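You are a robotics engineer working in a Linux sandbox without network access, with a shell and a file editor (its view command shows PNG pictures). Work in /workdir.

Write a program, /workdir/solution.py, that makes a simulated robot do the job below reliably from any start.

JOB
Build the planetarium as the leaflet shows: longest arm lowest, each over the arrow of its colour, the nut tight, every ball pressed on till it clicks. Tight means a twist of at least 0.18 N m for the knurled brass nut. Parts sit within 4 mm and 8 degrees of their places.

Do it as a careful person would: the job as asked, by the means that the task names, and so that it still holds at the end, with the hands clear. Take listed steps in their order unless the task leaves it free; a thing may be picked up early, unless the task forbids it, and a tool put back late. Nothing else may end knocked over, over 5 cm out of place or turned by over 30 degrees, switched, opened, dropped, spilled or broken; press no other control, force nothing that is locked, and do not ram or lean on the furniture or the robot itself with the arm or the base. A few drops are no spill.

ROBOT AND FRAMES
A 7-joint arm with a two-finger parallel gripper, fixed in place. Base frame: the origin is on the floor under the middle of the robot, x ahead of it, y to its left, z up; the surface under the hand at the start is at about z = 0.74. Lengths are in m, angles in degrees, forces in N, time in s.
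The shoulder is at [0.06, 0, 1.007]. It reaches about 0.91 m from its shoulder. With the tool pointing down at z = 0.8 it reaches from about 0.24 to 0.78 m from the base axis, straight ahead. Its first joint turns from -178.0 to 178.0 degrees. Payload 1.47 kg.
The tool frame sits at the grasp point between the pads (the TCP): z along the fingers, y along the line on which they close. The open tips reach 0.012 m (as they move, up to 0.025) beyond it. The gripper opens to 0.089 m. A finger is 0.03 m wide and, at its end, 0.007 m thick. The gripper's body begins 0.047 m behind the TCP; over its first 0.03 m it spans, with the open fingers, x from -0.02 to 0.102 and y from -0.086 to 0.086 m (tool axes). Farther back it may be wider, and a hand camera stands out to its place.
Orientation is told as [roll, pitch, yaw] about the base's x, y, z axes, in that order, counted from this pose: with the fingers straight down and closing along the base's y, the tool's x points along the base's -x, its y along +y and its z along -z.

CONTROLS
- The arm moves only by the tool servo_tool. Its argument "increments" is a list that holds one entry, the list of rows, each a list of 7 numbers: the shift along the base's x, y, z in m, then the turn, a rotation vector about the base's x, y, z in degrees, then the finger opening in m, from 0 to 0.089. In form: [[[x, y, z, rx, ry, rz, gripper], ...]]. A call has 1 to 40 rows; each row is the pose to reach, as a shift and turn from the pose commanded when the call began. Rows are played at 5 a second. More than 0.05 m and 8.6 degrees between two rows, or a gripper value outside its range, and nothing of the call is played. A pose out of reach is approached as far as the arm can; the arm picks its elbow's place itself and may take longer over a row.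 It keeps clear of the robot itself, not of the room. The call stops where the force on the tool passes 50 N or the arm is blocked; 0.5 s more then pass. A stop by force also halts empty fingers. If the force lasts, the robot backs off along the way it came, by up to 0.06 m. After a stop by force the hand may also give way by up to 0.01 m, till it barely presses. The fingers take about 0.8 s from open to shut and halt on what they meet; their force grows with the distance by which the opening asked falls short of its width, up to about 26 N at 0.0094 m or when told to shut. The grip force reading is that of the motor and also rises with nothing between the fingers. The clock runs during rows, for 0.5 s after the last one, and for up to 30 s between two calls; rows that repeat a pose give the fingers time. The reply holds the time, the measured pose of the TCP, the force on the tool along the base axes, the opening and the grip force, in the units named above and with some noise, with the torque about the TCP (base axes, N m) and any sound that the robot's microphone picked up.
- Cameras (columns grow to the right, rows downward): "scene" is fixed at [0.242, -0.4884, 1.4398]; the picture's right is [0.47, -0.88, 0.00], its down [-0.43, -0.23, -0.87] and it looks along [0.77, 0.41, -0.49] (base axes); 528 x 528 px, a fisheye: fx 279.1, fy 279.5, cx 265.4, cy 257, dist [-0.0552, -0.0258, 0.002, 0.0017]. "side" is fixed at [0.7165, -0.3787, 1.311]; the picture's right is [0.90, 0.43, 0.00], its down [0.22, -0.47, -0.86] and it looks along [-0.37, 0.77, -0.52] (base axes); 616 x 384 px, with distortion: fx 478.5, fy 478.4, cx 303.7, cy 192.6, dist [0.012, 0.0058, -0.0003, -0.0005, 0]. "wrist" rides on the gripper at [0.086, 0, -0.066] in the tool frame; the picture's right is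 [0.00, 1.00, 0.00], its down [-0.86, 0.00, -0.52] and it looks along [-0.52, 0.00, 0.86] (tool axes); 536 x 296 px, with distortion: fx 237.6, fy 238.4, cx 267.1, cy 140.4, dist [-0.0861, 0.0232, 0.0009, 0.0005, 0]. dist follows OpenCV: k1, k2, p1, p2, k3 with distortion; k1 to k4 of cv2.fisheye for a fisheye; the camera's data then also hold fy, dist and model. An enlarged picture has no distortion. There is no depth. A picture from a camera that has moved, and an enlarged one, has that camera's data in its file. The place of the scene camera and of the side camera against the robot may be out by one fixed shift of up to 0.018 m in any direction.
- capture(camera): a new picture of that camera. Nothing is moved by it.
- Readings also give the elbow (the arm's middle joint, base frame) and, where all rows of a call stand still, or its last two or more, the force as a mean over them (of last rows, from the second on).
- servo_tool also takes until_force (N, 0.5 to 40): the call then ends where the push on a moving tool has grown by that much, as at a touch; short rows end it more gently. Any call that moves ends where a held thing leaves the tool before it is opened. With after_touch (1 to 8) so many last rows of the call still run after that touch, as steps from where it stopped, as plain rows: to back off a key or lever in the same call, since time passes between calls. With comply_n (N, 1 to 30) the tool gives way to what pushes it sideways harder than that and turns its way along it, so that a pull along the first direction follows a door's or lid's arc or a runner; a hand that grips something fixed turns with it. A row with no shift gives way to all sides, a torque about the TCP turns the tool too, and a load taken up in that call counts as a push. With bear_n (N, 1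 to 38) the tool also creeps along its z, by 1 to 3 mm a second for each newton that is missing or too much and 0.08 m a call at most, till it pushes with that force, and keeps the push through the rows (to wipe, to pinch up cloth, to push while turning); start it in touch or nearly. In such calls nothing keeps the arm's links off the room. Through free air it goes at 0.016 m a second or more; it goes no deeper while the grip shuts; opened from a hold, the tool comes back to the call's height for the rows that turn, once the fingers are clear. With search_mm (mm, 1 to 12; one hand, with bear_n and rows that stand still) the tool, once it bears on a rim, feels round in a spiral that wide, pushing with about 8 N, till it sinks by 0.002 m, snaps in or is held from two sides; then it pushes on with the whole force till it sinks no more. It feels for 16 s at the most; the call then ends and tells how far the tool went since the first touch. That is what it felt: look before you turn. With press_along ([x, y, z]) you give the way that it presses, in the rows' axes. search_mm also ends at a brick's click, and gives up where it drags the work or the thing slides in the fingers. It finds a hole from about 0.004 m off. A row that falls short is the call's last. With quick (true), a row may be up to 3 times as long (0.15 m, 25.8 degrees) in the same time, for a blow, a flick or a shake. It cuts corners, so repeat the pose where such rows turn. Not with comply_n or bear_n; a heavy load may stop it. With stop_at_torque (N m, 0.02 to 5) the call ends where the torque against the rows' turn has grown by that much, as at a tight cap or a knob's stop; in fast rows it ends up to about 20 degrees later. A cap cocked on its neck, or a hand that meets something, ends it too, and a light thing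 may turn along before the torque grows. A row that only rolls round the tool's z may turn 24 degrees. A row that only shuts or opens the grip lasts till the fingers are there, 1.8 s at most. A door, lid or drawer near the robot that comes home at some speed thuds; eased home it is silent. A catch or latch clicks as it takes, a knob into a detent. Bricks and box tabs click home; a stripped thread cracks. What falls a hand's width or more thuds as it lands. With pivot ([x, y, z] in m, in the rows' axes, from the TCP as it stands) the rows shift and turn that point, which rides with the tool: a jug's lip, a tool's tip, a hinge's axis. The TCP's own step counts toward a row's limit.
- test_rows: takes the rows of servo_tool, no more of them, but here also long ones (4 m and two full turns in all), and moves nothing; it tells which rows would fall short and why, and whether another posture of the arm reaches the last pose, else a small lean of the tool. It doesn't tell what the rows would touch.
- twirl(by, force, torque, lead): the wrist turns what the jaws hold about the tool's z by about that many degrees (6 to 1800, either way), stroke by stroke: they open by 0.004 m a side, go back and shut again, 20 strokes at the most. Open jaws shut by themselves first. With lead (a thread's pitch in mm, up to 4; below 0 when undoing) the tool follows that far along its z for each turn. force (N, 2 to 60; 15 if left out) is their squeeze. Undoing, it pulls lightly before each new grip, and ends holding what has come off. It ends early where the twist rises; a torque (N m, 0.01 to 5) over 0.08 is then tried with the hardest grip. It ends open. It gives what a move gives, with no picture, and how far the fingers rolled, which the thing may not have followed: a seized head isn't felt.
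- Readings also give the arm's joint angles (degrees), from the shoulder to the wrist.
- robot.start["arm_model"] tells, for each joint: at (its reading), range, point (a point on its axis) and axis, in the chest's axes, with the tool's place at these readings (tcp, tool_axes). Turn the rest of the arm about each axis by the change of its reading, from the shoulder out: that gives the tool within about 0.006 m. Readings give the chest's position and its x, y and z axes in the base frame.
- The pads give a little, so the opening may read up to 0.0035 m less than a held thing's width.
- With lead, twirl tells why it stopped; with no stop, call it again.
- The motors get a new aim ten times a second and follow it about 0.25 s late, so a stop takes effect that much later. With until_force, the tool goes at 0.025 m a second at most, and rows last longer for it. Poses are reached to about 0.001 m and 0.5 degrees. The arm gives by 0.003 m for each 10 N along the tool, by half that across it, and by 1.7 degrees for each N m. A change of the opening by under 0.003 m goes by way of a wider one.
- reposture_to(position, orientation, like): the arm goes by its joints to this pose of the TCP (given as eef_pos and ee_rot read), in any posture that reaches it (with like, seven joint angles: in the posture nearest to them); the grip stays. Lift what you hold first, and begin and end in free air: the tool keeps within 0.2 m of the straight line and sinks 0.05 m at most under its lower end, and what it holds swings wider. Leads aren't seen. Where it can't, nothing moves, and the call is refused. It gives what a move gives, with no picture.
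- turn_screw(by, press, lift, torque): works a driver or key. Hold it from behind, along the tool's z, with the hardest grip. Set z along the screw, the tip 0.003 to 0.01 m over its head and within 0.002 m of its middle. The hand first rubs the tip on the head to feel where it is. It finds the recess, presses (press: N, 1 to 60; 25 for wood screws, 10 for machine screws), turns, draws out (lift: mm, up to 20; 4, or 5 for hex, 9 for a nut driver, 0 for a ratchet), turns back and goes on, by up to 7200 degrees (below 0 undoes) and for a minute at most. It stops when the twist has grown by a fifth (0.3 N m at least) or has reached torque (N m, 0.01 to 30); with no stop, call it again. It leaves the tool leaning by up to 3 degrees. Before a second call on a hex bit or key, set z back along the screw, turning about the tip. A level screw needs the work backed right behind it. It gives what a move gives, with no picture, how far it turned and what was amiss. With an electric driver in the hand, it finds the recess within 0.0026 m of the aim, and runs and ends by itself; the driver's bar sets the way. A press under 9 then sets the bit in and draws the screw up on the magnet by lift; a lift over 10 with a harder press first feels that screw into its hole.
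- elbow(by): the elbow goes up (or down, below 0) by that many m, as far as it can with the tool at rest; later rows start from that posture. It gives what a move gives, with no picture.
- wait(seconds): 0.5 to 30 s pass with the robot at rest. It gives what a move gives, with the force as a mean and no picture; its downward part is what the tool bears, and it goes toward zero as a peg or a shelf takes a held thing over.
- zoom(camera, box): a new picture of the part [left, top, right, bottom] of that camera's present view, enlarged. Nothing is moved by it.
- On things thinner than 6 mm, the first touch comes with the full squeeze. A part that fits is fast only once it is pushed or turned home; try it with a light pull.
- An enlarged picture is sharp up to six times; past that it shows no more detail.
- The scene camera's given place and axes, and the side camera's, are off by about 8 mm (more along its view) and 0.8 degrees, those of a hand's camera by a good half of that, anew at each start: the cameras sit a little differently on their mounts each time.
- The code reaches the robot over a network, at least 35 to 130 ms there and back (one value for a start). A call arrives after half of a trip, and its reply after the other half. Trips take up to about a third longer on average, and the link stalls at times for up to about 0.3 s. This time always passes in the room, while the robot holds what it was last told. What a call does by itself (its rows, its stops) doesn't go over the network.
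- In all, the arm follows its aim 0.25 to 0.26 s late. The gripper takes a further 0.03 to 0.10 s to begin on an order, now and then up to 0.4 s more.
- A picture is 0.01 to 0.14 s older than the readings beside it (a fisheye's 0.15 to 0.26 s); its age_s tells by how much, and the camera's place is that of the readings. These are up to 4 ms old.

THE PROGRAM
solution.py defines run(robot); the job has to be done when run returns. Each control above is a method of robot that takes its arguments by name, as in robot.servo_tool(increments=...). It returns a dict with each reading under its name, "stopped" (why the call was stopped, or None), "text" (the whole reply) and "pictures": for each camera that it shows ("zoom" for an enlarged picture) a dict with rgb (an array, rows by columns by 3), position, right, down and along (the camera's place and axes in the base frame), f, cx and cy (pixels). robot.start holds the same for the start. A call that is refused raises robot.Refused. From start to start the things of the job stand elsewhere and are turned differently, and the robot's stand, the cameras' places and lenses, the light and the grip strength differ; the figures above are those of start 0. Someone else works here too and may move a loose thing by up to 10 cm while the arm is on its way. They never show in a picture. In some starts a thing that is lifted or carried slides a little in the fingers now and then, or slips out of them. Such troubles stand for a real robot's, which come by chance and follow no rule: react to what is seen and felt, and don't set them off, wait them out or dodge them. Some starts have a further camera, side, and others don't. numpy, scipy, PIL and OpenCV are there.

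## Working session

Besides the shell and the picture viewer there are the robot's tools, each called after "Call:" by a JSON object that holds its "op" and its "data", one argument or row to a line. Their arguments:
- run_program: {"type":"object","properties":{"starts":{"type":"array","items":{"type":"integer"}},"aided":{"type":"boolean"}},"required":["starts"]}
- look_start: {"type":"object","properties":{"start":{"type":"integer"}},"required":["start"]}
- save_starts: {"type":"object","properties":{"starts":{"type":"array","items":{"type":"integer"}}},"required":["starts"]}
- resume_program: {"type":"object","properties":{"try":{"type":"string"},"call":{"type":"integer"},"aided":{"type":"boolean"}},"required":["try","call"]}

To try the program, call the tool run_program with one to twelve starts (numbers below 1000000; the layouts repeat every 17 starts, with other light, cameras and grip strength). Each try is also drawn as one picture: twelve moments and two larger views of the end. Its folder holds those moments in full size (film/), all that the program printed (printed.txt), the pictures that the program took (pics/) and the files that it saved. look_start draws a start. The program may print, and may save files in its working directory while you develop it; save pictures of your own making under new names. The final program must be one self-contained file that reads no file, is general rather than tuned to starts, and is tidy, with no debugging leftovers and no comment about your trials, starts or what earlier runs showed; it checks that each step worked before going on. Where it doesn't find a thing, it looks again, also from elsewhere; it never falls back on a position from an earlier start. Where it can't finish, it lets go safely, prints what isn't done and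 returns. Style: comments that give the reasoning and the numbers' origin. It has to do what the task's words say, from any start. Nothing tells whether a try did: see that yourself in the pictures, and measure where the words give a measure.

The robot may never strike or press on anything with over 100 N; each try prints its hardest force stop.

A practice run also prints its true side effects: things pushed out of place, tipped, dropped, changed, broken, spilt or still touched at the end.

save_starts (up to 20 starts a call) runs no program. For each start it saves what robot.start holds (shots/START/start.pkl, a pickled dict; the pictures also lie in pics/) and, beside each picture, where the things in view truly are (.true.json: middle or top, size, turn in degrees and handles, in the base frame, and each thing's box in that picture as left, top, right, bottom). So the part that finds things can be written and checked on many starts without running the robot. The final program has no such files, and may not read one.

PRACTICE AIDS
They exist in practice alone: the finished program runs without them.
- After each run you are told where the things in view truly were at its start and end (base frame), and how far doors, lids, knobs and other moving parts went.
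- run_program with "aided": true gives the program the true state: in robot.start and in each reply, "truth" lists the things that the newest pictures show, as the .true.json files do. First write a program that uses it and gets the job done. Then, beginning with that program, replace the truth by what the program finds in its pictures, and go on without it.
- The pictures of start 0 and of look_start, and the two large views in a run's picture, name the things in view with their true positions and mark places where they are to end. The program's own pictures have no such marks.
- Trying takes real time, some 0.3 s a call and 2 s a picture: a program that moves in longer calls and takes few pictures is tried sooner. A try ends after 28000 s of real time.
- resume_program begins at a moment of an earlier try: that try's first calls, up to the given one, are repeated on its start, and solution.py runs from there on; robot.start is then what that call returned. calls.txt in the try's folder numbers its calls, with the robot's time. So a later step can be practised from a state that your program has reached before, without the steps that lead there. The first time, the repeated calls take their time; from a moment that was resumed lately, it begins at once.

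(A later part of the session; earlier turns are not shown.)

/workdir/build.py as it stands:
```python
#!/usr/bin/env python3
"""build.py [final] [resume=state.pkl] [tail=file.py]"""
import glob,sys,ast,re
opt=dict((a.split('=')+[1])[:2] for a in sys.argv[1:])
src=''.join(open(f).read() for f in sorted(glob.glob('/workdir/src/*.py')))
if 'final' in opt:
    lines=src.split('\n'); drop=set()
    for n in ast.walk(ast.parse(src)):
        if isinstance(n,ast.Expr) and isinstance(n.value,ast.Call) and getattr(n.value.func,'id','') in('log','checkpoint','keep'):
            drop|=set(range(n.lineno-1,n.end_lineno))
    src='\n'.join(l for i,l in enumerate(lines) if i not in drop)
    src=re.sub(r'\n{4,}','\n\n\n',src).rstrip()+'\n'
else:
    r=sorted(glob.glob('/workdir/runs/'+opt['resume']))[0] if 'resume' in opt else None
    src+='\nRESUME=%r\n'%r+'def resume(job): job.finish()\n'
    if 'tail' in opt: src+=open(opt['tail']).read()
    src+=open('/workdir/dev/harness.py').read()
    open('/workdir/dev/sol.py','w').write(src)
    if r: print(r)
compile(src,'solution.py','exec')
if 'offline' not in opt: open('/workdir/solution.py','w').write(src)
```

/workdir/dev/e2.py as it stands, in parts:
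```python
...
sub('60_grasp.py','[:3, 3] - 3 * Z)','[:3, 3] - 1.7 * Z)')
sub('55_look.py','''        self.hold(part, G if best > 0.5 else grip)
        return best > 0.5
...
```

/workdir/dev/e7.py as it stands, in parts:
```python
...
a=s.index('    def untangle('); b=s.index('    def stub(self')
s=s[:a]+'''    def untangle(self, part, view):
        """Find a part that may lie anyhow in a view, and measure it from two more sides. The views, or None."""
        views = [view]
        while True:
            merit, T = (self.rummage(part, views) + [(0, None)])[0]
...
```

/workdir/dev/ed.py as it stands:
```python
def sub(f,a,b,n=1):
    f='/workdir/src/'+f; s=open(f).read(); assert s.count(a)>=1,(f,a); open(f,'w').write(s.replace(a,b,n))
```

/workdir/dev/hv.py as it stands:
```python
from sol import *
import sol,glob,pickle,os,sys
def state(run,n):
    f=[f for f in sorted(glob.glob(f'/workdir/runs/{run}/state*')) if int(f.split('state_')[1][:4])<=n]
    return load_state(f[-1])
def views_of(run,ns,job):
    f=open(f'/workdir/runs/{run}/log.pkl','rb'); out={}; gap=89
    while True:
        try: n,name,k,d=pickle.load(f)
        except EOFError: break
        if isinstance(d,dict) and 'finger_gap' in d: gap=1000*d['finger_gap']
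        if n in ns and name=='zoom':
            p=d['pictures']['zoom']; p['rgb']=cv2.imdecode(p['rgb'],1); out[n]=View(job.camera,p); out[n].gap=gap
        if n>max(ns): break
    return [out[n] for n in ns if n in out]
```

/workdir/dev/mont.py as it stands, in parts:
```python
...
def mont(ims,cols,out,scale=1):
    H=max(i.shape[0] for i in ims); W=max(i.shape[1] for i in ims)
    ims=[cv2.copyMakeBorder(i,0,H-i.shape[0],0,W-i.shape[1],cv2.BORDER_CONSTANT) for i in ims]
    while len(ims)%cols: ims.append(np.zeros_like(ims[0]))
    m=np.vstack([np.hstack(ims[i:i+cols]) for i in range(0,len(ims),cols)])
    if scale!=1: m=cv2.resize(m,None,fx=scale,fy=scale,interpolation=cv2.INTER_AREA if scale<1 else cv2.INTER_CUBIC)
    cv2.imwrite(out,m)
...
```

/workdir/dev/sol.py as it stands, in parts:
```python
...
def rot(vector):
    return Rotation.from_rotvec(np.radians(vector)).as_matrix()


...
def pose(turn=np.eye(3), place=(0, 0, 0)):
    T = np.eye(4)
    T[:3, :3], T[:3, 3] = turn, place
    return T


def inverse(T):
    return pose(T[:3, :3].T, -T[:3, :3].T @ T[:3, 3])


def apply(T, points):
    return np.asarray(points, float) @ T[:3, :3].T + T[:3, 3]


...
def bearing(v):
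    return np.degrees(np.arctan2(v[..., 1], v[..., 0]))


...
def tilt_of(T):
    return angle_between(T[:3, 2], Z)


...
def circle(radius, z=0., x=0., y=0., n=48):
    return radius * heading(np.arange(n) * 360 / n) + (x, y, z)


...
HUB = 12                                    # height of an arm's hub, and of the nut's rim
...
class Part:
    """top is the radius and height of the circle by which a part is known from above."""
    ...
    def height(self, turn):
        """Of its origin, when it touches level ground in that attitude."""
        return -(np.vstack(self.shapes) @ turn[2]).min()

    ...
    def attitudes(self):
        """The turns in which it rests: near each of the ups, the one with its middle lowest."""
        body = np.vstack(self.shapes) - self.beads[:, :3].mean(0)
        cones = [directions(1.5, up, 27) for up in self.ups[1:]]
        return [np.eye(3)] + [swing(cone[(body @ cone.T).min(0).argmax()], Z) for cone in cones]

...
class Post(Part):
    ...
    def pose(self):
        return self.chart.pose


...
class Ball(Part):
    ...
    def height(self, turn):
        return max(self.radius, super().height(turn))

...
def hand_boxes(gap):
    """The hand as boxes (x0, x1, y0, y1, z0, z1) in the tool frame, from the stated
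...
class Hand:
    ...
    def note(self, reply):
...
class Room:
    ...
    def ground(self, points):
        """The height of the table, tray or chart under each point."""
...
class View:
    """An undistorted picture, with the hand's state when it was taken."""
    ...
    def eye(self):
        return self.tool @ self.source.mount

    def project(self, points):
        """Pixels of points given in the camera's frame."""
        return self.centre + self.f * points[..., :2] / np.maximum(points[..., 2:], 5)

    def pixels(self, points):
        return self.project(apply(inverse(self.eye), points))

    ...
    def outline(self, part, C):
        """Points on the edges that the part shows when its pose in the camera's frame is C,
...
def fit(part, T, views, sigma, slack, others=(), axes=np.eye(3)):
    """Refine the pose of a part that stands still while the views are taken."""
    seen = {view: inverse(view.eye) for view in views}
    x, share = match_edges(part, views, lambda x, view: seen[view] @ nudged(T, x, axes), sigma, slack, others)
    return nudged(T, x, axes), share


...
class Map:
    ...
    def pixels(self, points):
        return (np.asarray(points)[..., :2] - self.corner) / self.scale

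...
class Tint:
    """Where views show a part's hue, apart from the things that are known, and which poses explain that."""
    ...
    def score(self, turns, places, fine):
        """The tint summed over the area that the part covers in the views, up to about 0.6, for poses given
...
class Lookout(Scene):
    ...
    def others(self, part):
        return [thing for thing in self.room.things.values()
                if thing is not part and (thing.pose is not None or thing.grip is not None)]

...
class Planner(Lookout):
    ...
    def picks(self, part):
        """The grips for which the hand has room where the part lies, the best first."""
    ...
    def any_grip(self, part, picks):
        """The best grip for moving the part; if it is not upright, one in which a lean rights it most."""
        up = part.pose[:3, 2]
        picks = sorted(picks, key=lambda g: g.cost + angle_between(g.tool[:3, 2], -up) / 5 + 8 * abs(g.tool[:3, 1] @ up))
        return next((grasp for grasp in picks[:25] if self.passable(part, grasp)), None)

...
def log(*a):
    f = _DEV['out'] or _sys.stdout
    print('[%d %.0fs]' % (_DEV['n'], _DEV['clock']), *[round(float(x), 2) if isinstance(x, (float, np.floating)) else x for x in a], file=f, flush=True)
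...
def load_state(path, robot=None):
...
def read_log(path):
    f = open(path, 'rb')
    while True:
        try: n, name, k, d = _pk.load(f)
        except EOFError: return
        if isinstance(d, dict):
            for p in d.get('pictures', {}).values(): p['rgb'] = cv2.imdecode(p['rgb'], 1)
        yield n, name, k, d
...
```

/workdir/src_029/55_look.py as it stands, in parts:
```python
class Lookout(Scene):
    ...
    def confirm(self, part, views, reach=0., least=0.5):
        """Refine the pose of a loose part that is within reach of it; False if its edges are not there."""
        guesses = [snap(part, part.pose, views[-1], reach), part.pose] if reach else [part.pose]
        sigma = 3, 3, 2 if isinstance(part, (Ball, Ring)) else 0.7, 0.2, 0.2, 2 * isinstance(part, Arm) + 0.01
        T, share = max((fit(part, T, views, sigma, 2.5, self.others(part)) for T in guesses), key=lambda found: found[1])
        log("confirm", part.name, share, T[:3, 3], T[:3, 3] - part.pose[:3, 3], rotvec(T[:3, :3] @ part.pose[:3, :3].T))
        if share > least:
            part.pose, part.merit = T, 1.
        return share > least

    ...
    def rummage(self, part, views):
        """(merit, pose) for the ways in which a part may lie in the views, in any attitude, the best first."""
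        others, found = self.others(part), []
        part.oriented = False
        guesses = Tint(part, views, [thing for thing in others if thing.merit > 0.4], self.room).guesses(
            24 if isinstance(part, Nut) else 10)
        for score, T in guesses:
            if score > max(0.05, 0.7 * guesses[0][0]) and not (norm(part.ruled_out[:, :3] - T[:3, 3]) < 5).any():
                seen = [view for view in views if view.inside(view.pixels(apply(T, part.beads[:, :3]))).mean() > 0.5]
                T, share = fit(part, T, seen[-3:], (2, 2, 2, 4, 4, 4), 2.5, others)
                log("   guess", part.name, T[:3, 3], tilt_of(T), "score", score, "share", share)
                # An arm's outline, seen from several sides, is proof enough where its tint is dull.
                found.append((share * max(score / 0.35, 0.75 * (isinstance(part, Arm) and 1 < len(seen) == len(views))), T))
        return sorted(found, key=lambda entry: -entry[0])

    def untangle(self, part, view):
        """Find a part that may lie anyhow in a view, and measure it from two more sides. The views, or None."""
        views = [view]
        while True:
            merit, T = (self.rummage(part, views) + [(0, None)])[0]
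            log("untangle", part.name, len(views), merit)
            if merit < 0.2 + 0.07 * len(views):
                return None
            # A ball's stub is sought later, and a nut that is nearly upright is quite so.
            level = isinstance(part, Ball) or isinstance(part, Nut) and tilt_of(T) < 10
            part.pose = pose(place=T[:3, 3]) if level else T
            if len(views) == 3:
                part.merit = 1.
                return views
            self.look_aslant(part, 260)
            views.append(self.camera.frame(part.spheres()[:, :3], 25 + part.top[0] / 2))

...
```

View /workdir/v/a.png

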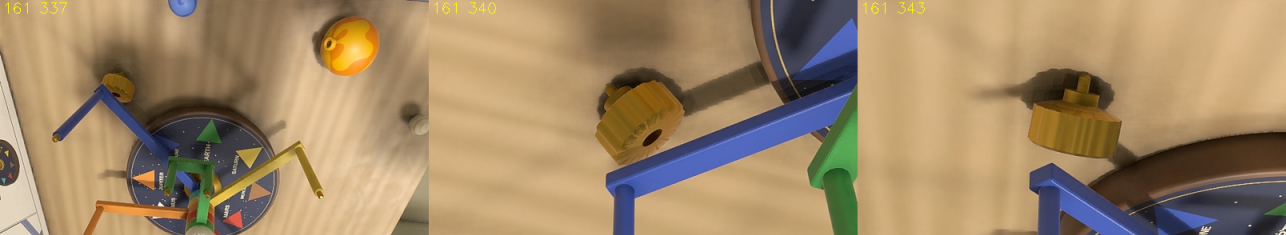

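```bash
cd /workdir/dev; f=../runs/029_start161/out.txt; for n in 337 340 343; do grep "^\[$n " $f | grep guess | awk '{print}' | sed 's/.*guess nut//' | sort -t' ' -k1 | awk '{print $NF*$(NF-2), $0}' | sort -rn | head -7; echo; done; cat ../src/47_tumble.py; ls ../runs/029_start161 | grep trouble | head -4; ls ../runs/029_start154 | grep trouble | head -3
```

```text
0.407  [504.02 466.8  745.52] 32.53 score 0.55 share 0.74
0.3905  [503.07 468.74 749.89] 55.78 score 0.55 share 0.71
0.3577  [498.45 458.52 755.82] 126.97 score 0.49 share 0.73
0.3498  [502.07 465.22 738.67] 0.57 score 0.53 share 0.66
0.34  [502.95 464.77 761.68] 157.26 score 0.5 share 0.68
0.34  [502.93 464.76 761.73] 157.83 score 0.5 share 0.68
0.335  [500.18 462.5  761.48] 160.29 score 0.5 share 0.67

0.371  [502.74 466.46 741.  ] 17.88 score 0.53 share 0.7
0.3555  [496.06 457.51 752.74] 106.87 score 0.45 share 0.79
0.3552  [495.59 459.03 752.89] 114.75 score 0.48 share 0.74
0.3498  [504.42 466.95 751.51] 53.03 score 0.53 share 0.66
0.3484  [501.49 465.3  740.09] 0.76 score 0.52 share 0.67
0.3456  [500.52 469.06 748.91] 54.02 score 0.54 share 0.64
0.3348  [505.4  465.72 747.87] 42.74 score 0.54 share 0.62

0.3696  [499.87 465.68 741.68] 14.81 score 0.56 share 0.66
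0.3318  [498.28 467.45 759.48] 137.06 score 0.42 share 0.79
0.3294  [500.56 465.23 741.54] 5.32 score 0.54 share 0.61
0.3192  [499.29 465.19 743.8 ] 26.67 score 0.57 share 0.56
0.3136  [499.67 466.18 760.4 ] 155.98 score 0.49 share 0.64
0.3078  [500.38 468.31 749.38] 50.52 score 0.54 share 0.57
0.2976  [502.42 465.44 761.08] 159.86 score 0.48 share 0.62



# ------------------------------------------------------------------ parts in any attitude

class Tint:
    """Where views show a part's hue, apart from the things that are known, and which poses explain that."""

    def __init__(self, part, views, others, room):
        self.part, self.room, self.images = part, room, {}
        points, self.normals = part.skin()
        self.middle = np.array([part.length / 2, 0, part.top[1] / 3])
        self.points = points - self.middle
        for view in views:
            zoom = view.f / norm(view.on_plane(np.array([view.width, view.height]) / 2, room.table) - view.eye[:3, 3])
            free = view.depths(others, 1) > 1e3
            tones = tone(cv2.blur(view.rgb, (2, 2)), view.source.balance)
            # The hue must also stand out from the ground, which is what fills most of the surroundings.
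            ground = tone(cv2.medianBlur(view.rgb, int((30 + 2.5 * part.top[0]) * zoom) | 1), view.source.balance)
            like = np.minimum(1, 1.4 * likeness(tones, part.hue, 1.2)) * np.minimum(1, 1.3 * distinct(tones, ground))
            if part.pale:
                like *= np.clip((tones - ground)[..., 2] / 1.5 + 1.4, 0, 1)
            like = np.float32(like * free)
            like = (like - 0.3 - 0.4 * cv2.GaussianBlur(like, (0, 0), (12 + part.top[0] / 2) * zoom)) * free
            self.images[view] = [cv2.GaussianBlur(like, (0, 0), blur * zoom) for blur in (2.5, 0.8)]

    def score(self, turns, places, fine):
        """The tint summed over the area that the part covers in the views, up to about 0.6, for poses given
        by its turn and the place of its middle. It can't be in the ground, and mostly lies on it."""
        count = 300 if fine else 70
        points = self.points[:count] @ turns.transpose(0, 2, 1) + places[:, None]
        total, shown = np.zeros(len(places)), np.zeros(len(places))
        for view, images in self.images.items():
            near = view.inside(view.pixels(places), -20)
            pixels = view.pixels(points[near])
            facing = (unit(view.eye[:3, 3] - places[near])[:, None] @ turns[near])[:, 0] @ self.normals[:count].T
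            inside = view.inside(pixels)
            total[near] += 4 * (sample(images[fine], pixels) * np.maximum(facing, 0) * inside).mean(1)
            shown[near] += inside.mean(1)
        over = (points[:, ::3, 2] - self.room.ground(points[:, ::3])).min(1)
        return total / np.maximum(shown, 1) - np.maximum(0.0006 * over, -0.01 * (over + 2))

    def guesses(self, count):
        """The likeliest poses, all different, with their scores."""
        part, room, spots = self.part, self.room, []
        for view, (coarse, _) in self.images.items():
            places = view.on_plane(np.argwhere(coarse > 0.05)[:, ::-1], room.table)
            order = np.argsort(-coarse[coarse > 0.05])
            order = order[np.unique((places[order] / 4.5).round(), axis=0, return_index=True)[1]]
            spots += [(value, view, place) for value, place in zip(coarse[coarse > 0.05][order], places[order])]
        yaws = np.arange(0, 360, 6 if isinstance(part, Arm) else 20 if isinstance(part, Nut) else 360)
        attitudes, found = part.attitudes(), []
        turns = np.vstack([rot(yaws[:, None] * Z) @ attitude for attitude in attitudes])
        heights = np.repeat([part.height(R) + R[2] @ self.middle for R in attitudes], len(yaws))
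        for _, view, place in sorted(spots, key=lambda spot: -spot[0])[:160]:
            ray = (view.eye[:3, 3] - place) / (view.eye[2, 3] - room.table)
            # Near the model it may hang on a beam.
            for extra in (0, 18, 40, 65, 90) if norm(place - room.chart.pose[:3, 3]) < 150 else (4,):
                places = place + (heights + extra)[:, None] * ray
                found.append((self.score(turns, places, False), turns, places))
        if not found:
            return []
        scores, turns, places = map(np.concatenate, zip(*found))
        marks = np.array([0 * Z, *getattr(part, "pins", {}).values()]) - self.middle
        marks, found = marks @ turns.transpose(0, 2, 1) + places[:, None], []
        for rank in range(count):
            best = scores.argmax()
            found.append(self.refine(turns[best], places[best], 12))
            # Any tilt that enlarges the outline gains a little, so the likeliest are also tried without.
            if rank < count / 3 and not isinstance(part, Ball):
                found.append(self.refine(turns[best], places[best], 0))
            scores[norm(marks - marks[best]).max(1) < 8 + part.length / 5] = -np.inf
        return sorted(found, key=lambda entry: -entry[0])

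    def refine(self, turn, place, tilt):
        """A random search round a pose, ever narrower."""
        random = np.random.default_rng(0)
        for spread in 0.82 ** np.arange(14):
            steps = random.normal(size=(120, 6)) * spread * (random.random((120, 6)) < 0.5)
            steps[0] = 0
            turns, places = rot(steps[:, 3:] * (tilt, tilt, 12)) @ turn, place + 6 * steps[:, :3]
            scores = self.score(turns, places, int(spread < 0.5))
            turn, place = turns[scores.argmax()], places[scores.argmax()]
        return scores.max(), pose(turn, place - turn @ self.middle)
state_0314_trouble_nut.pkl
state_0334_trouble_nut.pkl
state_0370_trouble_nut.pkl
state_0379_trouble_nut.pkl
state_0548_trouble_moon.pkl
state_0576_trouble_moon.pkl
state_0589_trouble_moon.pkl
```

```bash
cd /workdir/dev; sed -n 110,211p ../src/20_robot.py; sed -n 120,224p ../src/30_room.py
```

```text
        self.opening = OPEN

    def note(self, reply):
        turn = Rotation.from_euler("xyz", reply["ee_rot"], degrees=True).as_matrix()
        self.pose = pose(turn @ pointing_down(0), 1000 * np.array(reply["eef_pos"]))
        self.joints = np.array(reply["joint angles"], float)
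        self.gap = 1000 * reply["finger_gap"]
        self.force = np.array(reply.get("mean force", reply["force"]), float)
        self.stopped = reply["stopped"] or ""
        self.text = reply["text"]
        self.heard += self.text.partition("heard:")[2].partition("\n")[0]

    def heard_snap(self):
        return "snap" in self.heard or "click" in self.heard

    def rows(self, poses):
        rows, last = [], np.zeros(3)
        for T in poses:
            turn = rotvec(T[:3, :3] @ self.aim[:3, :3].T)
            # A path that is only tested may go on past half a turn.
            last = turn if norm(turn - last) < 180 else turn - 360 * unit(turn)
            rows.append([*((T - self.aim)[:3, 3] / 1000).tolist(), *last.tolist(), float(self.opening / 1000)])
        return [rows]

    def play(self, poses, opening=None, rest=1, **options):
        """Go through the poses, five a second. False if the robot stopped short."""
        if opening is not None:
            self.opening = float(np.clip(opening, 0, OPEN))
        poses = list(poses) + [poses[-1]] * rest
        while poses:
            # A row is a turn from the call's start, so a call stays well under half a turn.
            far = [i for i, T in enumerate(poses) if apart(self.aim, T)[1] > 165]
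            count = min([40] + far)
            now, poses = poses[:count], poses[count:]
            self.note(self.robot.servo_tool(increments=self.rows(now), **options))
            short = self.stopped or "out of reach" in self.text
            if short or "bear_n" in options:
                self.aim = self.pose.copy()
                return not short
            self.aim = now[-1].copy()
        return True

    def line(self, goal, step=20., opening=None, rest=1, **options):
        """A straight move, step mm a row."""
        distance, angle = apart(self.aim, goal)
        n = max(1, int(np.ceil(max(distance / step, angle / 7))))
        poses = [between(self.aim, goal, (i + 1) / n) for i in range(n)]
        return self.play(poses, opening, rest, **options)

    def reposture(self, goal, joints):
        """Go by the joints. A wide swing is made in parts, as the robot allows 0.2 m off the chord."""
        count = int(np.abs(joints - self.joints)[0] / 70) + 1
        postures = np.linspace(self.joints, joints, count + 1)[1:]
        for T, like in zip([*self.chain.forward(postures)[0][:-1], goal], postures):
            angles = Rotation.from_matrix(T[:3, :3] @ pointing_down(0)).as_euler("xyz", degrees=True)
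            try:
                self.note(self.robot.reposture_to(position=(T[:3, 3] / 1000).tolist(),
                                                  orientation=angles.tolist(), like=like.tolist()))
            except self.robot.Refused:
                return False
            log("  reposture", self.joints, np.abs(like - self.joints).max())
            self.aim = self.pose.copy() if self.stopped else T.copy()
            if self.stopped:
                return False
        return True

    def grip(self, opening):
        return self.play([self.aim], opening, rest=2)

    def twirl(self, **how):
        self.note(self.robot.twirl(**how))
        self.aim, self.opening = self.pose.copy(), self.gap

    def settle(self, goal, within, tries=6):
        """The joints stick and slip by some 0.5 mm at the tool, so close in on the
        goal by its reading; within is the sideways error that will do."""
        for _ in range(tries):
            miss = goal[:3, 3] - self.pose[:3, 3]
            distance, angle = apart(self.pose, goal)
            if norm(miss[:2]) < within and distance < within + 0.8 and angle < 0.5:
                return True
            self.trim(0.7)
            self.line(goal, 5)
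        return False

    def trim(self, share):
        """At rest in free air, a steady gap between aim and reading is an error of the aim."""
        self.aim = between(self.aim, self.pose, share)

    def wait(self, seconds=0.5):
        self.note(self.robot.wait(seconds=seconds))

    def reaches(self, poses):
        """The robot's own verdict on a path."""
        picks = np.unique(np.linspace(0, len(poses) - 1, min(len(poses), 12)).round().astype(int))
        try:
            reply = self.robot.test_rows(increments=self.rows([poses[i] for i in picks]))
        except self.robot.Refused:
            return True
        return "would fall short" not in reply["text"]


        hand, load = self.hand, self.load
        ends = [(T, self.clearance(T, g, load=load)[0]) for T, g in ((hand.aim, hand.gap), (goal, gap))]
        tops = []
        # The fingers take their new opening while the hand is up.
        for (T, _), q, g in zip(ends, (hand.joints, joints), (hand.gap, gap)):
            heights = [T[2, 3]] + [h for h in self.table + np.arange(80, 401, 40) if h > T[2, 3] + 15]
            clear = [(top for top in self.raised(T, q, height) if self.passes([(T, top[0])], g, load, ends)) for height in heights]
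            tops.append([top for choices in clear for top in islice(choices, 1)])
        for (A, qa), (B, qb) in sorted(product(*tops), key=lambda pair: pair[0][0][2, 3] + pair[1][0][2, 3]):
            if by_joints:
                crossing = hand.chain.forward(np.linspace(qa, qb, int(np.abs(qb - qa).max() / 2.5) + 2))[0]
                clear = all(self.clearance(some, hand.gap, load=load, horizon=40).min() >= 35
                            for some in (crossing[[0, -1]], crossing[::5], crossing))
            else:
                clear = self.passes([(A, B)], max(gap, hand.gap), load, ends)
            if clear:
                return A, B, qb
        return None

    def travel(self, goal, opening=None, rest=2):
        """Bring the hand to a pose, with that opening if it is empty.
        False if there is no way or the move was stopped."""
        hand = self.hand
        opening = opening if self.load is None else None
        out, into = self.way_out(hand.aim, hand.gap, self.load), self.way_out(goal, opening or hand.gap, self.load)
        if into is None:
            log("no way into", goal[:3, 3])
            return False
        if out or into:
            log("  ways", [T[:3, 3] - hand.aim[:3, 3] for T in out or []], [T[:3, 3] - goal[:3, 3] for T in into])
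        stops = into[::-1] + [goal]
        return (all(hand.line(T, 10, until_force=8) for T in out or []) and self.cross(stops[0], opening, rest)
                and all(hand.line(T, 10, rest=rest, until_force=8) for T in stops[1:]))

    def cross(self, goal, opening, rest):
        hand = self.hand
        joints, ok = hand.chain.solve(goal)
        near, near_ok = hand.chain.solve(goal, hand.joints)
        if near_ok[0] and (not ok[0] or hand.chain.strain(near)[0] < hand.chain.strain(joints)[0] + 0.7):
            joints, ok = near, near_ok
        if not ok[0]:
            log("no IK for", goal[:3, 3])
            return False
        # In straight moves the elbow drifts and the wrist can't unwind, so long ones go by the joints.
        swivel = np.abs(joints[0] - hand.joints)
        far = swivel[[0, 2, 4]].max() > 35 or swivel[6] > 130 or apart(hand.aim, goal)[0] > 300
        step = 45 if self.load is None else 36
        for by_joints in (far, not far):
            way = self.route(goal, joints[0], opening or hand.gap, by_joints)
            if way is None:
                continue
            A, B, posture = way
            up, down = paced(hand.aim, A, step), paced(B, goal, step) or [goal]
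            # The arm rounds off corners, so it pauses before it sinks among things.
            # A first row that only works the fingers lasts till they are there.
            pause = [B] * int(B[2, 3] > goal[2, 3] + 5 or opening not in (None, hand.opening))
            if by_joints:
                if up and not hand.play(up, rest=0):
                    return False
                if hand.reposture(B, posture):
                    return hand.play(pause + down, opening, rest)
                if hand.stopped:
                    return False
                # The robot won't swing a load past things that are near, but rows can take the same way.
                arc = list(hand.chain.forward(np.linspace(hand.joints, posture, 600))[0])
                rows = thinned([hand.aim] + arc + [B], step - 8)
                log("  own swing", len(rows), self.clearance(rows, hand.gap, load=self.load).min())
                if not self.fog and self.clearance(rows, hand.gap, load=self.load).min() > 25 and hand.reaches(rows + down):
                    return hand.play(rows, rest=1) and hand.play(pause + down, opening, rest)
            elif hand.reaches(up + paced(A, B, step) + down):
                over = paced(A, B, step) + pause
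                if opening not in (None, hand.opening):
                    return (not up or hand.play(up, rest=0)) and hand.play([A] + over + down, opening, rest)
                return hand.play(up + up[-1:] + over + down, opening, rest)
        log("no way to", goal[:3, 3])
        return False


def straight(A, B, step=12):
    distance, angle = apart(A, B)
    shares = np.linspace(0, 1, int(max(distance / step, angle / 3)) + 2)
    if angle < 1e-6:
        return [shifted(A, share * (B - A)[:3, 3]) for share in shares]
    return [between(A, B, share) for share in shares]


def thinned(poses, step):
    """Rows along a finely sampled path."""
    rows = poses[:1]
    for T in poses[1:-1]:
        distance, angle = apart(rows[-1], T)
        if distance > step or angle > 6:
            rows.append(T)
    return rows[1:] + poses[-1:]


def paced(A, B, step):
    """Rows from one pose to another, within the robot's limits per row and eased at both ends."""
    distance, angle = apart(A, B)
    if distance < 0.01 and angle < 0.01:
        return []
    n = int(np.ceil(max(distance / step, angle / 8) + 1))
    speed = np.minimum(1, np.minimum(np.arange(n) + 1, n - np.arange(n)) / 2)
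    return [between(A, B, share) for share in np.cumsum(speed) / speed.sum()]
```

```bash
cd /workdir/dev; cat > t25.py <<'EOF'
from sol import *
import sol,time
from mont import mont
job=load_state('/workdir/runs/029_start161/state_0370_trouble_nut.pkl'); V={}
for n,name,k,d in read_log('/workdir/runs/029_start161/log.pkl'):
    if isinstance(d,dict) and 'eef_pos' in d: job.hand.note(d)
    if n in (337,340,343,375,378,383,386) and name=='zoom': V[n]=View(job.camera,d['pictures']['zoom'])
    if n>390: break
p=job.nut; views=[V[337],V[340],V[343]]; print(V.keys(),[tilt_of(A) for A in p.attitudes()])
t=Tint(p,views,[o for o in job.others(p) if o.merit>0.4],job.room)
c=np.array([499.5,465,0]); R=[]
for A in p.attitudes():
  for yaw in range(0,360,20) if tilt_of(A)>1 else [0]:
    Q=rot(yaw*Z)@A; T=pose(Q,c-Q@(0,0,6)); T[2,3]=740+p.height(Q)
    T,s=fit(p,T,views,(2,2,2,4,4,4),2.5,job.others(p))
    R.append((s,yaw,T,t.score(T[None,:3,:3],apply(T,t.middle)[None],1)[0]))
R.sort(key=lambda r:-r[0])
for s,yaw,T,sc in R[:8]: print(round(s,2),yaw,T[:3,3],tilt_of(T).round(),bearing(T[:3,2]).round(),sc.round(2))
T=R[0][2]; ims=[]
for v in views:
    im=v.rgb.copy(); C=inverse(v.eye)@T
    for q in v.project(apply(C,v.outline(p,C)[0])): cv2.circle(im,tuple(q.round().astype(int)),1,(255,0,0),-1)
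    ims+=[im[...,::-1],np.uint8(np.clip(np.dstack([t.images[v][1]]*3)*200+100,0,255))]
mont(ims,2,'/workdir/v/a.png',1)
EOF
python3 t25.py
```

```text
dict_keys([337, 340, 343, 375, 378, 383, 386]) [np.float64(0.0), np.float64(90.00544972569182), np.float64(135.98665955835034)]
0.8 160 [498.29 467.33 759.64] 137.0 -54.0 0.42
0.77 140 [498.56 467.51 759.67] 137.0 -56.0 0.42
0.65 80 [499.32 468.73 757.49] 90.0 -87.0 0.44
0.62 0 [500.51 465.43 741.35] 5.0 -61.0 0.53
0.59 100 [498.35 470.59 754.9 ] 92.0 -70.0 0.45
0.59 320 [502.16 461.33 759.54] 135.0 115.0 0.41
0.58 220 [495.82 460.1  756.7 ] 97.0 47.0 0.34
0.58 300 [500.46 460.96 759.76] 135.0 93.0 0.41
```

View /workdir/v/a.png

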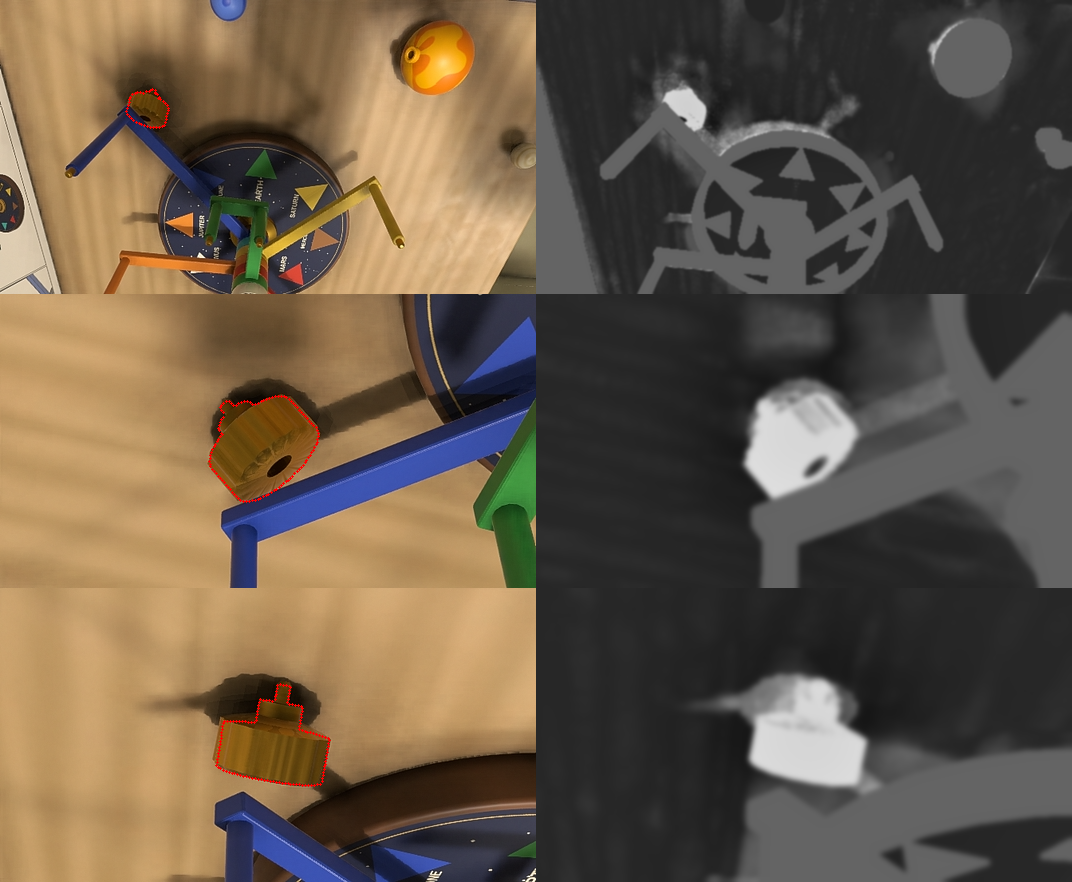

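```bash
cd /workdir/dev; cat t_three.py | head -50; grep -h "confirm nut" ../runs/02[4-9]*/out.txt | awk '{printf "%.1f\n",$5}' | sort | uniq -c; grep -l "untangle nut" ../runs/0[12]*/out.txt; grep "confirm nut" ../runs/02[4-9]*/out.txt | awk '$5<0.8 && $5>0.45' | grep -v start161 | cut -c1-120
```

```text
from hv import *
import re, multiprocessing as mp
sol.log=lambda *a:None
def job(run):
    out=[]
    L=open(run+'/out.txt').read().split('\n'); seq=[]; todo=[]
    for i,l in enumerate(L):
        u=re.match(r'\[(\d+) \d+s\] untangle (.*?) (\d) ([\d.]+)',l)
        if not u: continue
        seq=(seq if u[3]!='1' else [])+[int(u[1])]
        if u[3]=='3' and len(seq)==3 and ('arm' in u[2] or 'nut' in u[2] or 'ring' in u[2]):
            g=[re.match(r'.*guess .*? \[(.*?)\] ([\d.]+) score ([\d.]+) share ([\d.]+)',k) for k in L[i-24:i] if k.startswith('[%d '%seq[-1]) and 'guess' in k]
            g=max(g,key=lambda m:float(m[3])*float(m[4])) if g else None
            nxt=[k for k in L[i+1:i+12] if 'confirm' in k or 'TROUBLE' in k][:1]
            todo.append((seq,u[2],g and (np.array(g[1].split(),float),g[2],g[3],g[4]),nxt and nxt[0].split(u[2])[-1][:6]))
    name=os.path.basename(run)
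    for seq,p,g,nxt in todo:
        j=state(name,seq[0]); part=j.room.things[p]; part.grip=part.pose=None; part.ruled_out=Part.ruled_out
        vs=views_of(name,seq,j)
        s=[]
        for k in (1,2,3):
            r=j.rummage(part,vs[:k]); m,T=(r+[(0,np.eye(4))])[0]
            s.append('%.2f t%3.0f d%5.1f'%(m,tilt_of(T),norm(T[:3,3]-g[0]) if g else -1))
        sh=fit(part,T,vs,(2,2,2,4,4,4),2.5,j.others(part))[1]
        out.append('%s %d %-10s old %s next%s | '%(name[:3]+name[9:],seq[0],p,g and g[1:],nxt)+' | '.join(s)+' share %.2f'%sh)
    return out
with mp.Pool(2) as p:
    for o in p.imap(job,sorted(glob.glob('/workdir/runs/02[3-9]_start*'))):
        for l in o: print(l,flush=True)
      1 0.0
      3 0.5
     21 0.6
      6 0.7
      9 0.8
     85 0.9
    100 1.0
../runs/023_start102/out.txt
../runs/024_start103/out.txt
../runs/025_start129/out.txt
../runs/028_start142/out.txt
../runs/028_start143/out.txt
../runs/029_start161/out.txt
../runs/026_start138/out.txt:[319 509s] confirm nut 0.79 [522.76 226.13 747.46] [-0.48 -1.27 -1.19] [ 0.   -0.01  0.  ]
```

```bash
cd /workdir/dev; cat > e1.py <<'EOF'
from ed import sub
sub('55_look.py','''        guesses = Tint(part, views, [thing for thing in others if thing.merit > 0.4], self.room).guesses(
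            24 if isinstance(part, Nut) else 10)
''','''        guesses = Tint(part, views, [thing for thing in others if thing.merit > 0.4], self.room).guesses(10)
''')
sub('55_look.py','''    def untangle(self, part, view):
''','''    def by_edges(self, nut, T, views):
        """The nut's shadow has its hue too, so its edges alone must tell how it lies near a pose."""
        middle, guesses = apply(T, HUB / 2 * Z), [T]
        for R in [np.eye(3)] + [rot(yaw * Z) @ R for R in nut.attitudes()[1:] for yaw in range(0, 360, 20)]:
            guesses.append(pose(R, (*(middle - HUB / 2 * R[:, 2])[:2], self.room.ground(middle) + nut.height(R))))
        return max((fit(nut, T, views, (2, 2, 2, 4, 4, 4), 2.5, self.others(nut)) for T in guesses), key=lambda found: found[1])[0]

    def untangle(self, part, view):
''')
sub('55_look.py','''                return None
            # A ball's stub is sought later''','''                return None
            if isinstance(part, Nut) and len(views) > 1:
                T = self.by_edges(part, T, views)
            # A ball's stub is sought later''')
sub('55_look.py','''        log("confirm", part.name''','''        least += 0.15 * isinstance(part, Nut)       # its rough outline fits the more easily by chance
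        log("confirm", part.name''')
EOF
python3 e1.py; cd ..; python3 build.py offline; cd dev; cat > t26.py <<'EOF'
from hv import *
import re,time
sol.log=lambda *a:None
for run in ['023_start102','024_start103','025_start129','028_start142','028_start143','029_start161']:
    seq=[]
    for l in open('/workdir/runs/'+run+'/out.txt'):
        u=re.match(r'\[(\d+) \d+s\] untangle nut (\d) ([\d.]+)',l)
        if not u: continue
        seq=(seq if u[2]!='1' else [])+[int(u[1])]
        if len(seq)==3:
            j=state(run,seq[0]); p=j.nut; p.grip=p.pose=None; p.ruled_out=Part.ruled_out; vs=views_of(run,seq,j); s=''
            for k in (2,3):
                m,T0=j.rummage(p,vs[:k])[0]; t=time.time(); T=j.by_edges(p,T0,vs[:k])
                s+=' | %.2f tilt %.0f -> %.0f %s share %.2f (%.1fs)'%(m,tilt_of(T0),tilt_of(T),T[:3,3].round(1),fit(p,T,vs[:k],(1,1,1,1,1,1),2.5,j.others(p))[1],time.time()-t)
            p.pose=T; P=j.picks(p)
            print(run,seq,s,len(P),j.any_grip(p,P) is not None)
EOF
python3 t26.py
```

```text
Traceback (most recent call last):
  File "/workdir/dev/t26.py", line 11, in <module>
    j=state(run,seq[0]); p=j.nut; p.grip=p.pose=None; p.ruled_out=Part.ruled_out; vs=views_of(run,seq,j); s=''
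                                                                                     ~~~~~~~~^^^^^^^^^^^
  File "/workdir/dev/hv.py", line 7, in views_of
    f=open(f'/workdir/runs/{run}/log.pkl','rb'); out={}; gap=89
FileNotFoundError: [Errno 2] No such file or directory: '/workdir/runs/023_start102/log.pkl'
```

```bash
cd /workdir/dev; sed -i "s/    seq=\[\]/    seq=[]\n    if not os.path.exists('\/workdir\/runs\/'+run+'\/log.pkl'): continue/" t26.py; python3 t26.py
```

```text
028_start142 [280, 283, 286]  | 1.73 tilt 2 -> 1 [556.9 279.1 740.5] share 1.00 (1.3s) | 1.68 tilt 2 -> 1 [556.8 279.3 740.4] share 1.00 (1.8s) 20 True
028_start143 [322, 325, 328]  | 1.60 tilt 1 -> 1 [227.3 259.4 741.3] share 0.97 (1.2s) | 1.53 tilt 3 -> 2 [227.  259.2 741. ] share 0.92 (1.8s) 144 True
029_start161 [317, 320, 323]  | 1.65 tilt 2 -> 2 [434.  207.9 747.3] share 0.99 (1.3s) | 1.55 tilt 2 -> 1 [434.1 207.6 747. ] share 0.94 (1.9s) 101 True
029_start161 [337, 340, 343]  | 1.03 tilt 115 -> 138 [498.1 467.1 759.6] share 0.94 (1.2s) | 1.02 tilt 16 -> 137 [498.3 467.3 759.6] share 0.78 (2.0s) 0 False
029_start161 [422, 425, 430]  | 1.05 tilt 19 -> 137 [498.2 467.3 759.7] share 0.82 (1.5s) | 1.05 tilt 7 -> 136 [498.6 468.1 759.1] share 0.80 (2.0s) 0 False
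```

```bash
cd /workdir/dev; cat hv.py; sed -n 203,222p ../src/50_survey.py; cat > t27.py <<'EOF'
from hv import *
from mont import mont
run='029_start154'; j=state(run,577); ims=[]
for v in views_of(run,[555,561,572,581],j):
    im=v.rgb.copy()
    for t in j.room.trays:
        P=apply(t.pose,t.marks[0]); P=np.vstack([np.linspace(a,b,150) for a,b in zip(P,np.roll(P,1,0))])
        for q in v.pixels(P): 
            if np.abs(q).max()<2000: cv2.circle(im,tuple(q.round().astype(int)),1,(255,0,0),-1)
    ims.append(im[...,::-1])
mont(ims,2,'/workdir/v/a.png',1)
for n,name,k,d in read_log('/workdir/runs/%s/log.pkl'%run):
    if n in(574,609,642) and 'eef_pos' in d:
        j.hand.note(d); T=j.hand.pose
        for b in hand_boxes(j.hand.gap)[:2]:
            P=np.array(list(product(np.linspace(b[0],b[1],17),np.linspace(b[2],b[3],4),np.linspace(b[4],b[5],22))))
            W=apply(T,P); h=W[:,2]-j.room.ground(W); i=h.argmin(); print(n,'least',h[i].round(1),P[i],W[i],j.room.ground(W[i]))
    if n>642: break
EOF
python3 t27.py
```

```text
from sol import *
import sol,glob,pickle,os,sys
def state(run,n):
    f=[f for f in sorted(glob.glob(f'/workdir/runs/{run}/state*')) if int(f.split('state_')[1][:4])<=n]
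    return load_state(f[-1])
def views_of(run,ns,job):
    f=open(f'/workdir/runs/{run}/log.pkl','rb'); out={}; gap=89
    while True:
        try: n,name,k,d=pickle.load(f)
        except EOFError: break
        if isinstance(d,dict) and 'finger_gap' in d: gap=1000*d['finger_gap']
        if n in ns and name=='zoom':
            p=d['pictures']['zoom']; p['rgb']=cv2.imdecode(p['rgb'],1); out[n]=View(job.camera,p); out[n].gap=gap
        if n>max(ns): break
    return [out[n] for n in ns if n in out]
                    if thing.pose is not None and (thing not in self.parts or thing.merit > 0.5)]
        standing += [apply(tray.pose, tray.marks[0])[:, :2] for tray in self.room.trays]
        level = plan.region(cv2.convexHull(np.vstack(standing).astype(np.float32))[:, 0])
        level &= (likeness(plan.tones, plan.wood, 1.5) > 0.3) & plan.known
        level = cv2.blur(level.astype(np.float32), (50, 50)) > 0.8
        for tray in self.room.trays:
            level &= ~plan.region(apply(tray.pose, tray.marks[0] * (*(1 + 35 / tray.half), 1)))
            level |= plan.region(apply(tray.pose, tray.marks[0] * (*(1 - 40 / tray.half), 1)))
        self.spots = plan.places(14 * np.argwhere(level[::14, ::14])[:, ::-1])
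        self.spots[:, 2] = self.room.ground(self.spots)
        self.room.fog = 0
        keep(self, views)

    def lying(self, part, place, yaw=0.):
        """The pose of a part that rests at a place."""
        lift = part.radius + 1.5 if isinstance(part, Ball) else 10 * (isinstance(part, Ring) and not part.tumbled)
        return pose(rot(yaw * Z), (*place[:2], self.room.ground(place) + lift))

    def candidates(self, part, plan, ground, allowed):
        """(merit, pose) for the places in a map where the part's edges can be fitted."""
574 least -0.5 [-16.    20.15  24.84] [653.63 273.59 748.2 ] 748.650627625711
574 least 7.9 [-16.   -20.15  24.84] [614.77 262.91 748.06] 740.150627625711
609 least -1.3 [-16.    20.4   22.82] [652.88 272.52 747.4 ] 748.650627625711
609 least 5.4 [-16.   -20.4   24.82] [613.52 261.75 745.54] 740.150627625711
642 least -1.0 [-16.    20.35  22.83] [652.86 272.06 747.66] 748.650627625711
642 least 5.9 [-16.   -20.35  24.83] [613.58 261.3  746.08] 740.150627625711
```

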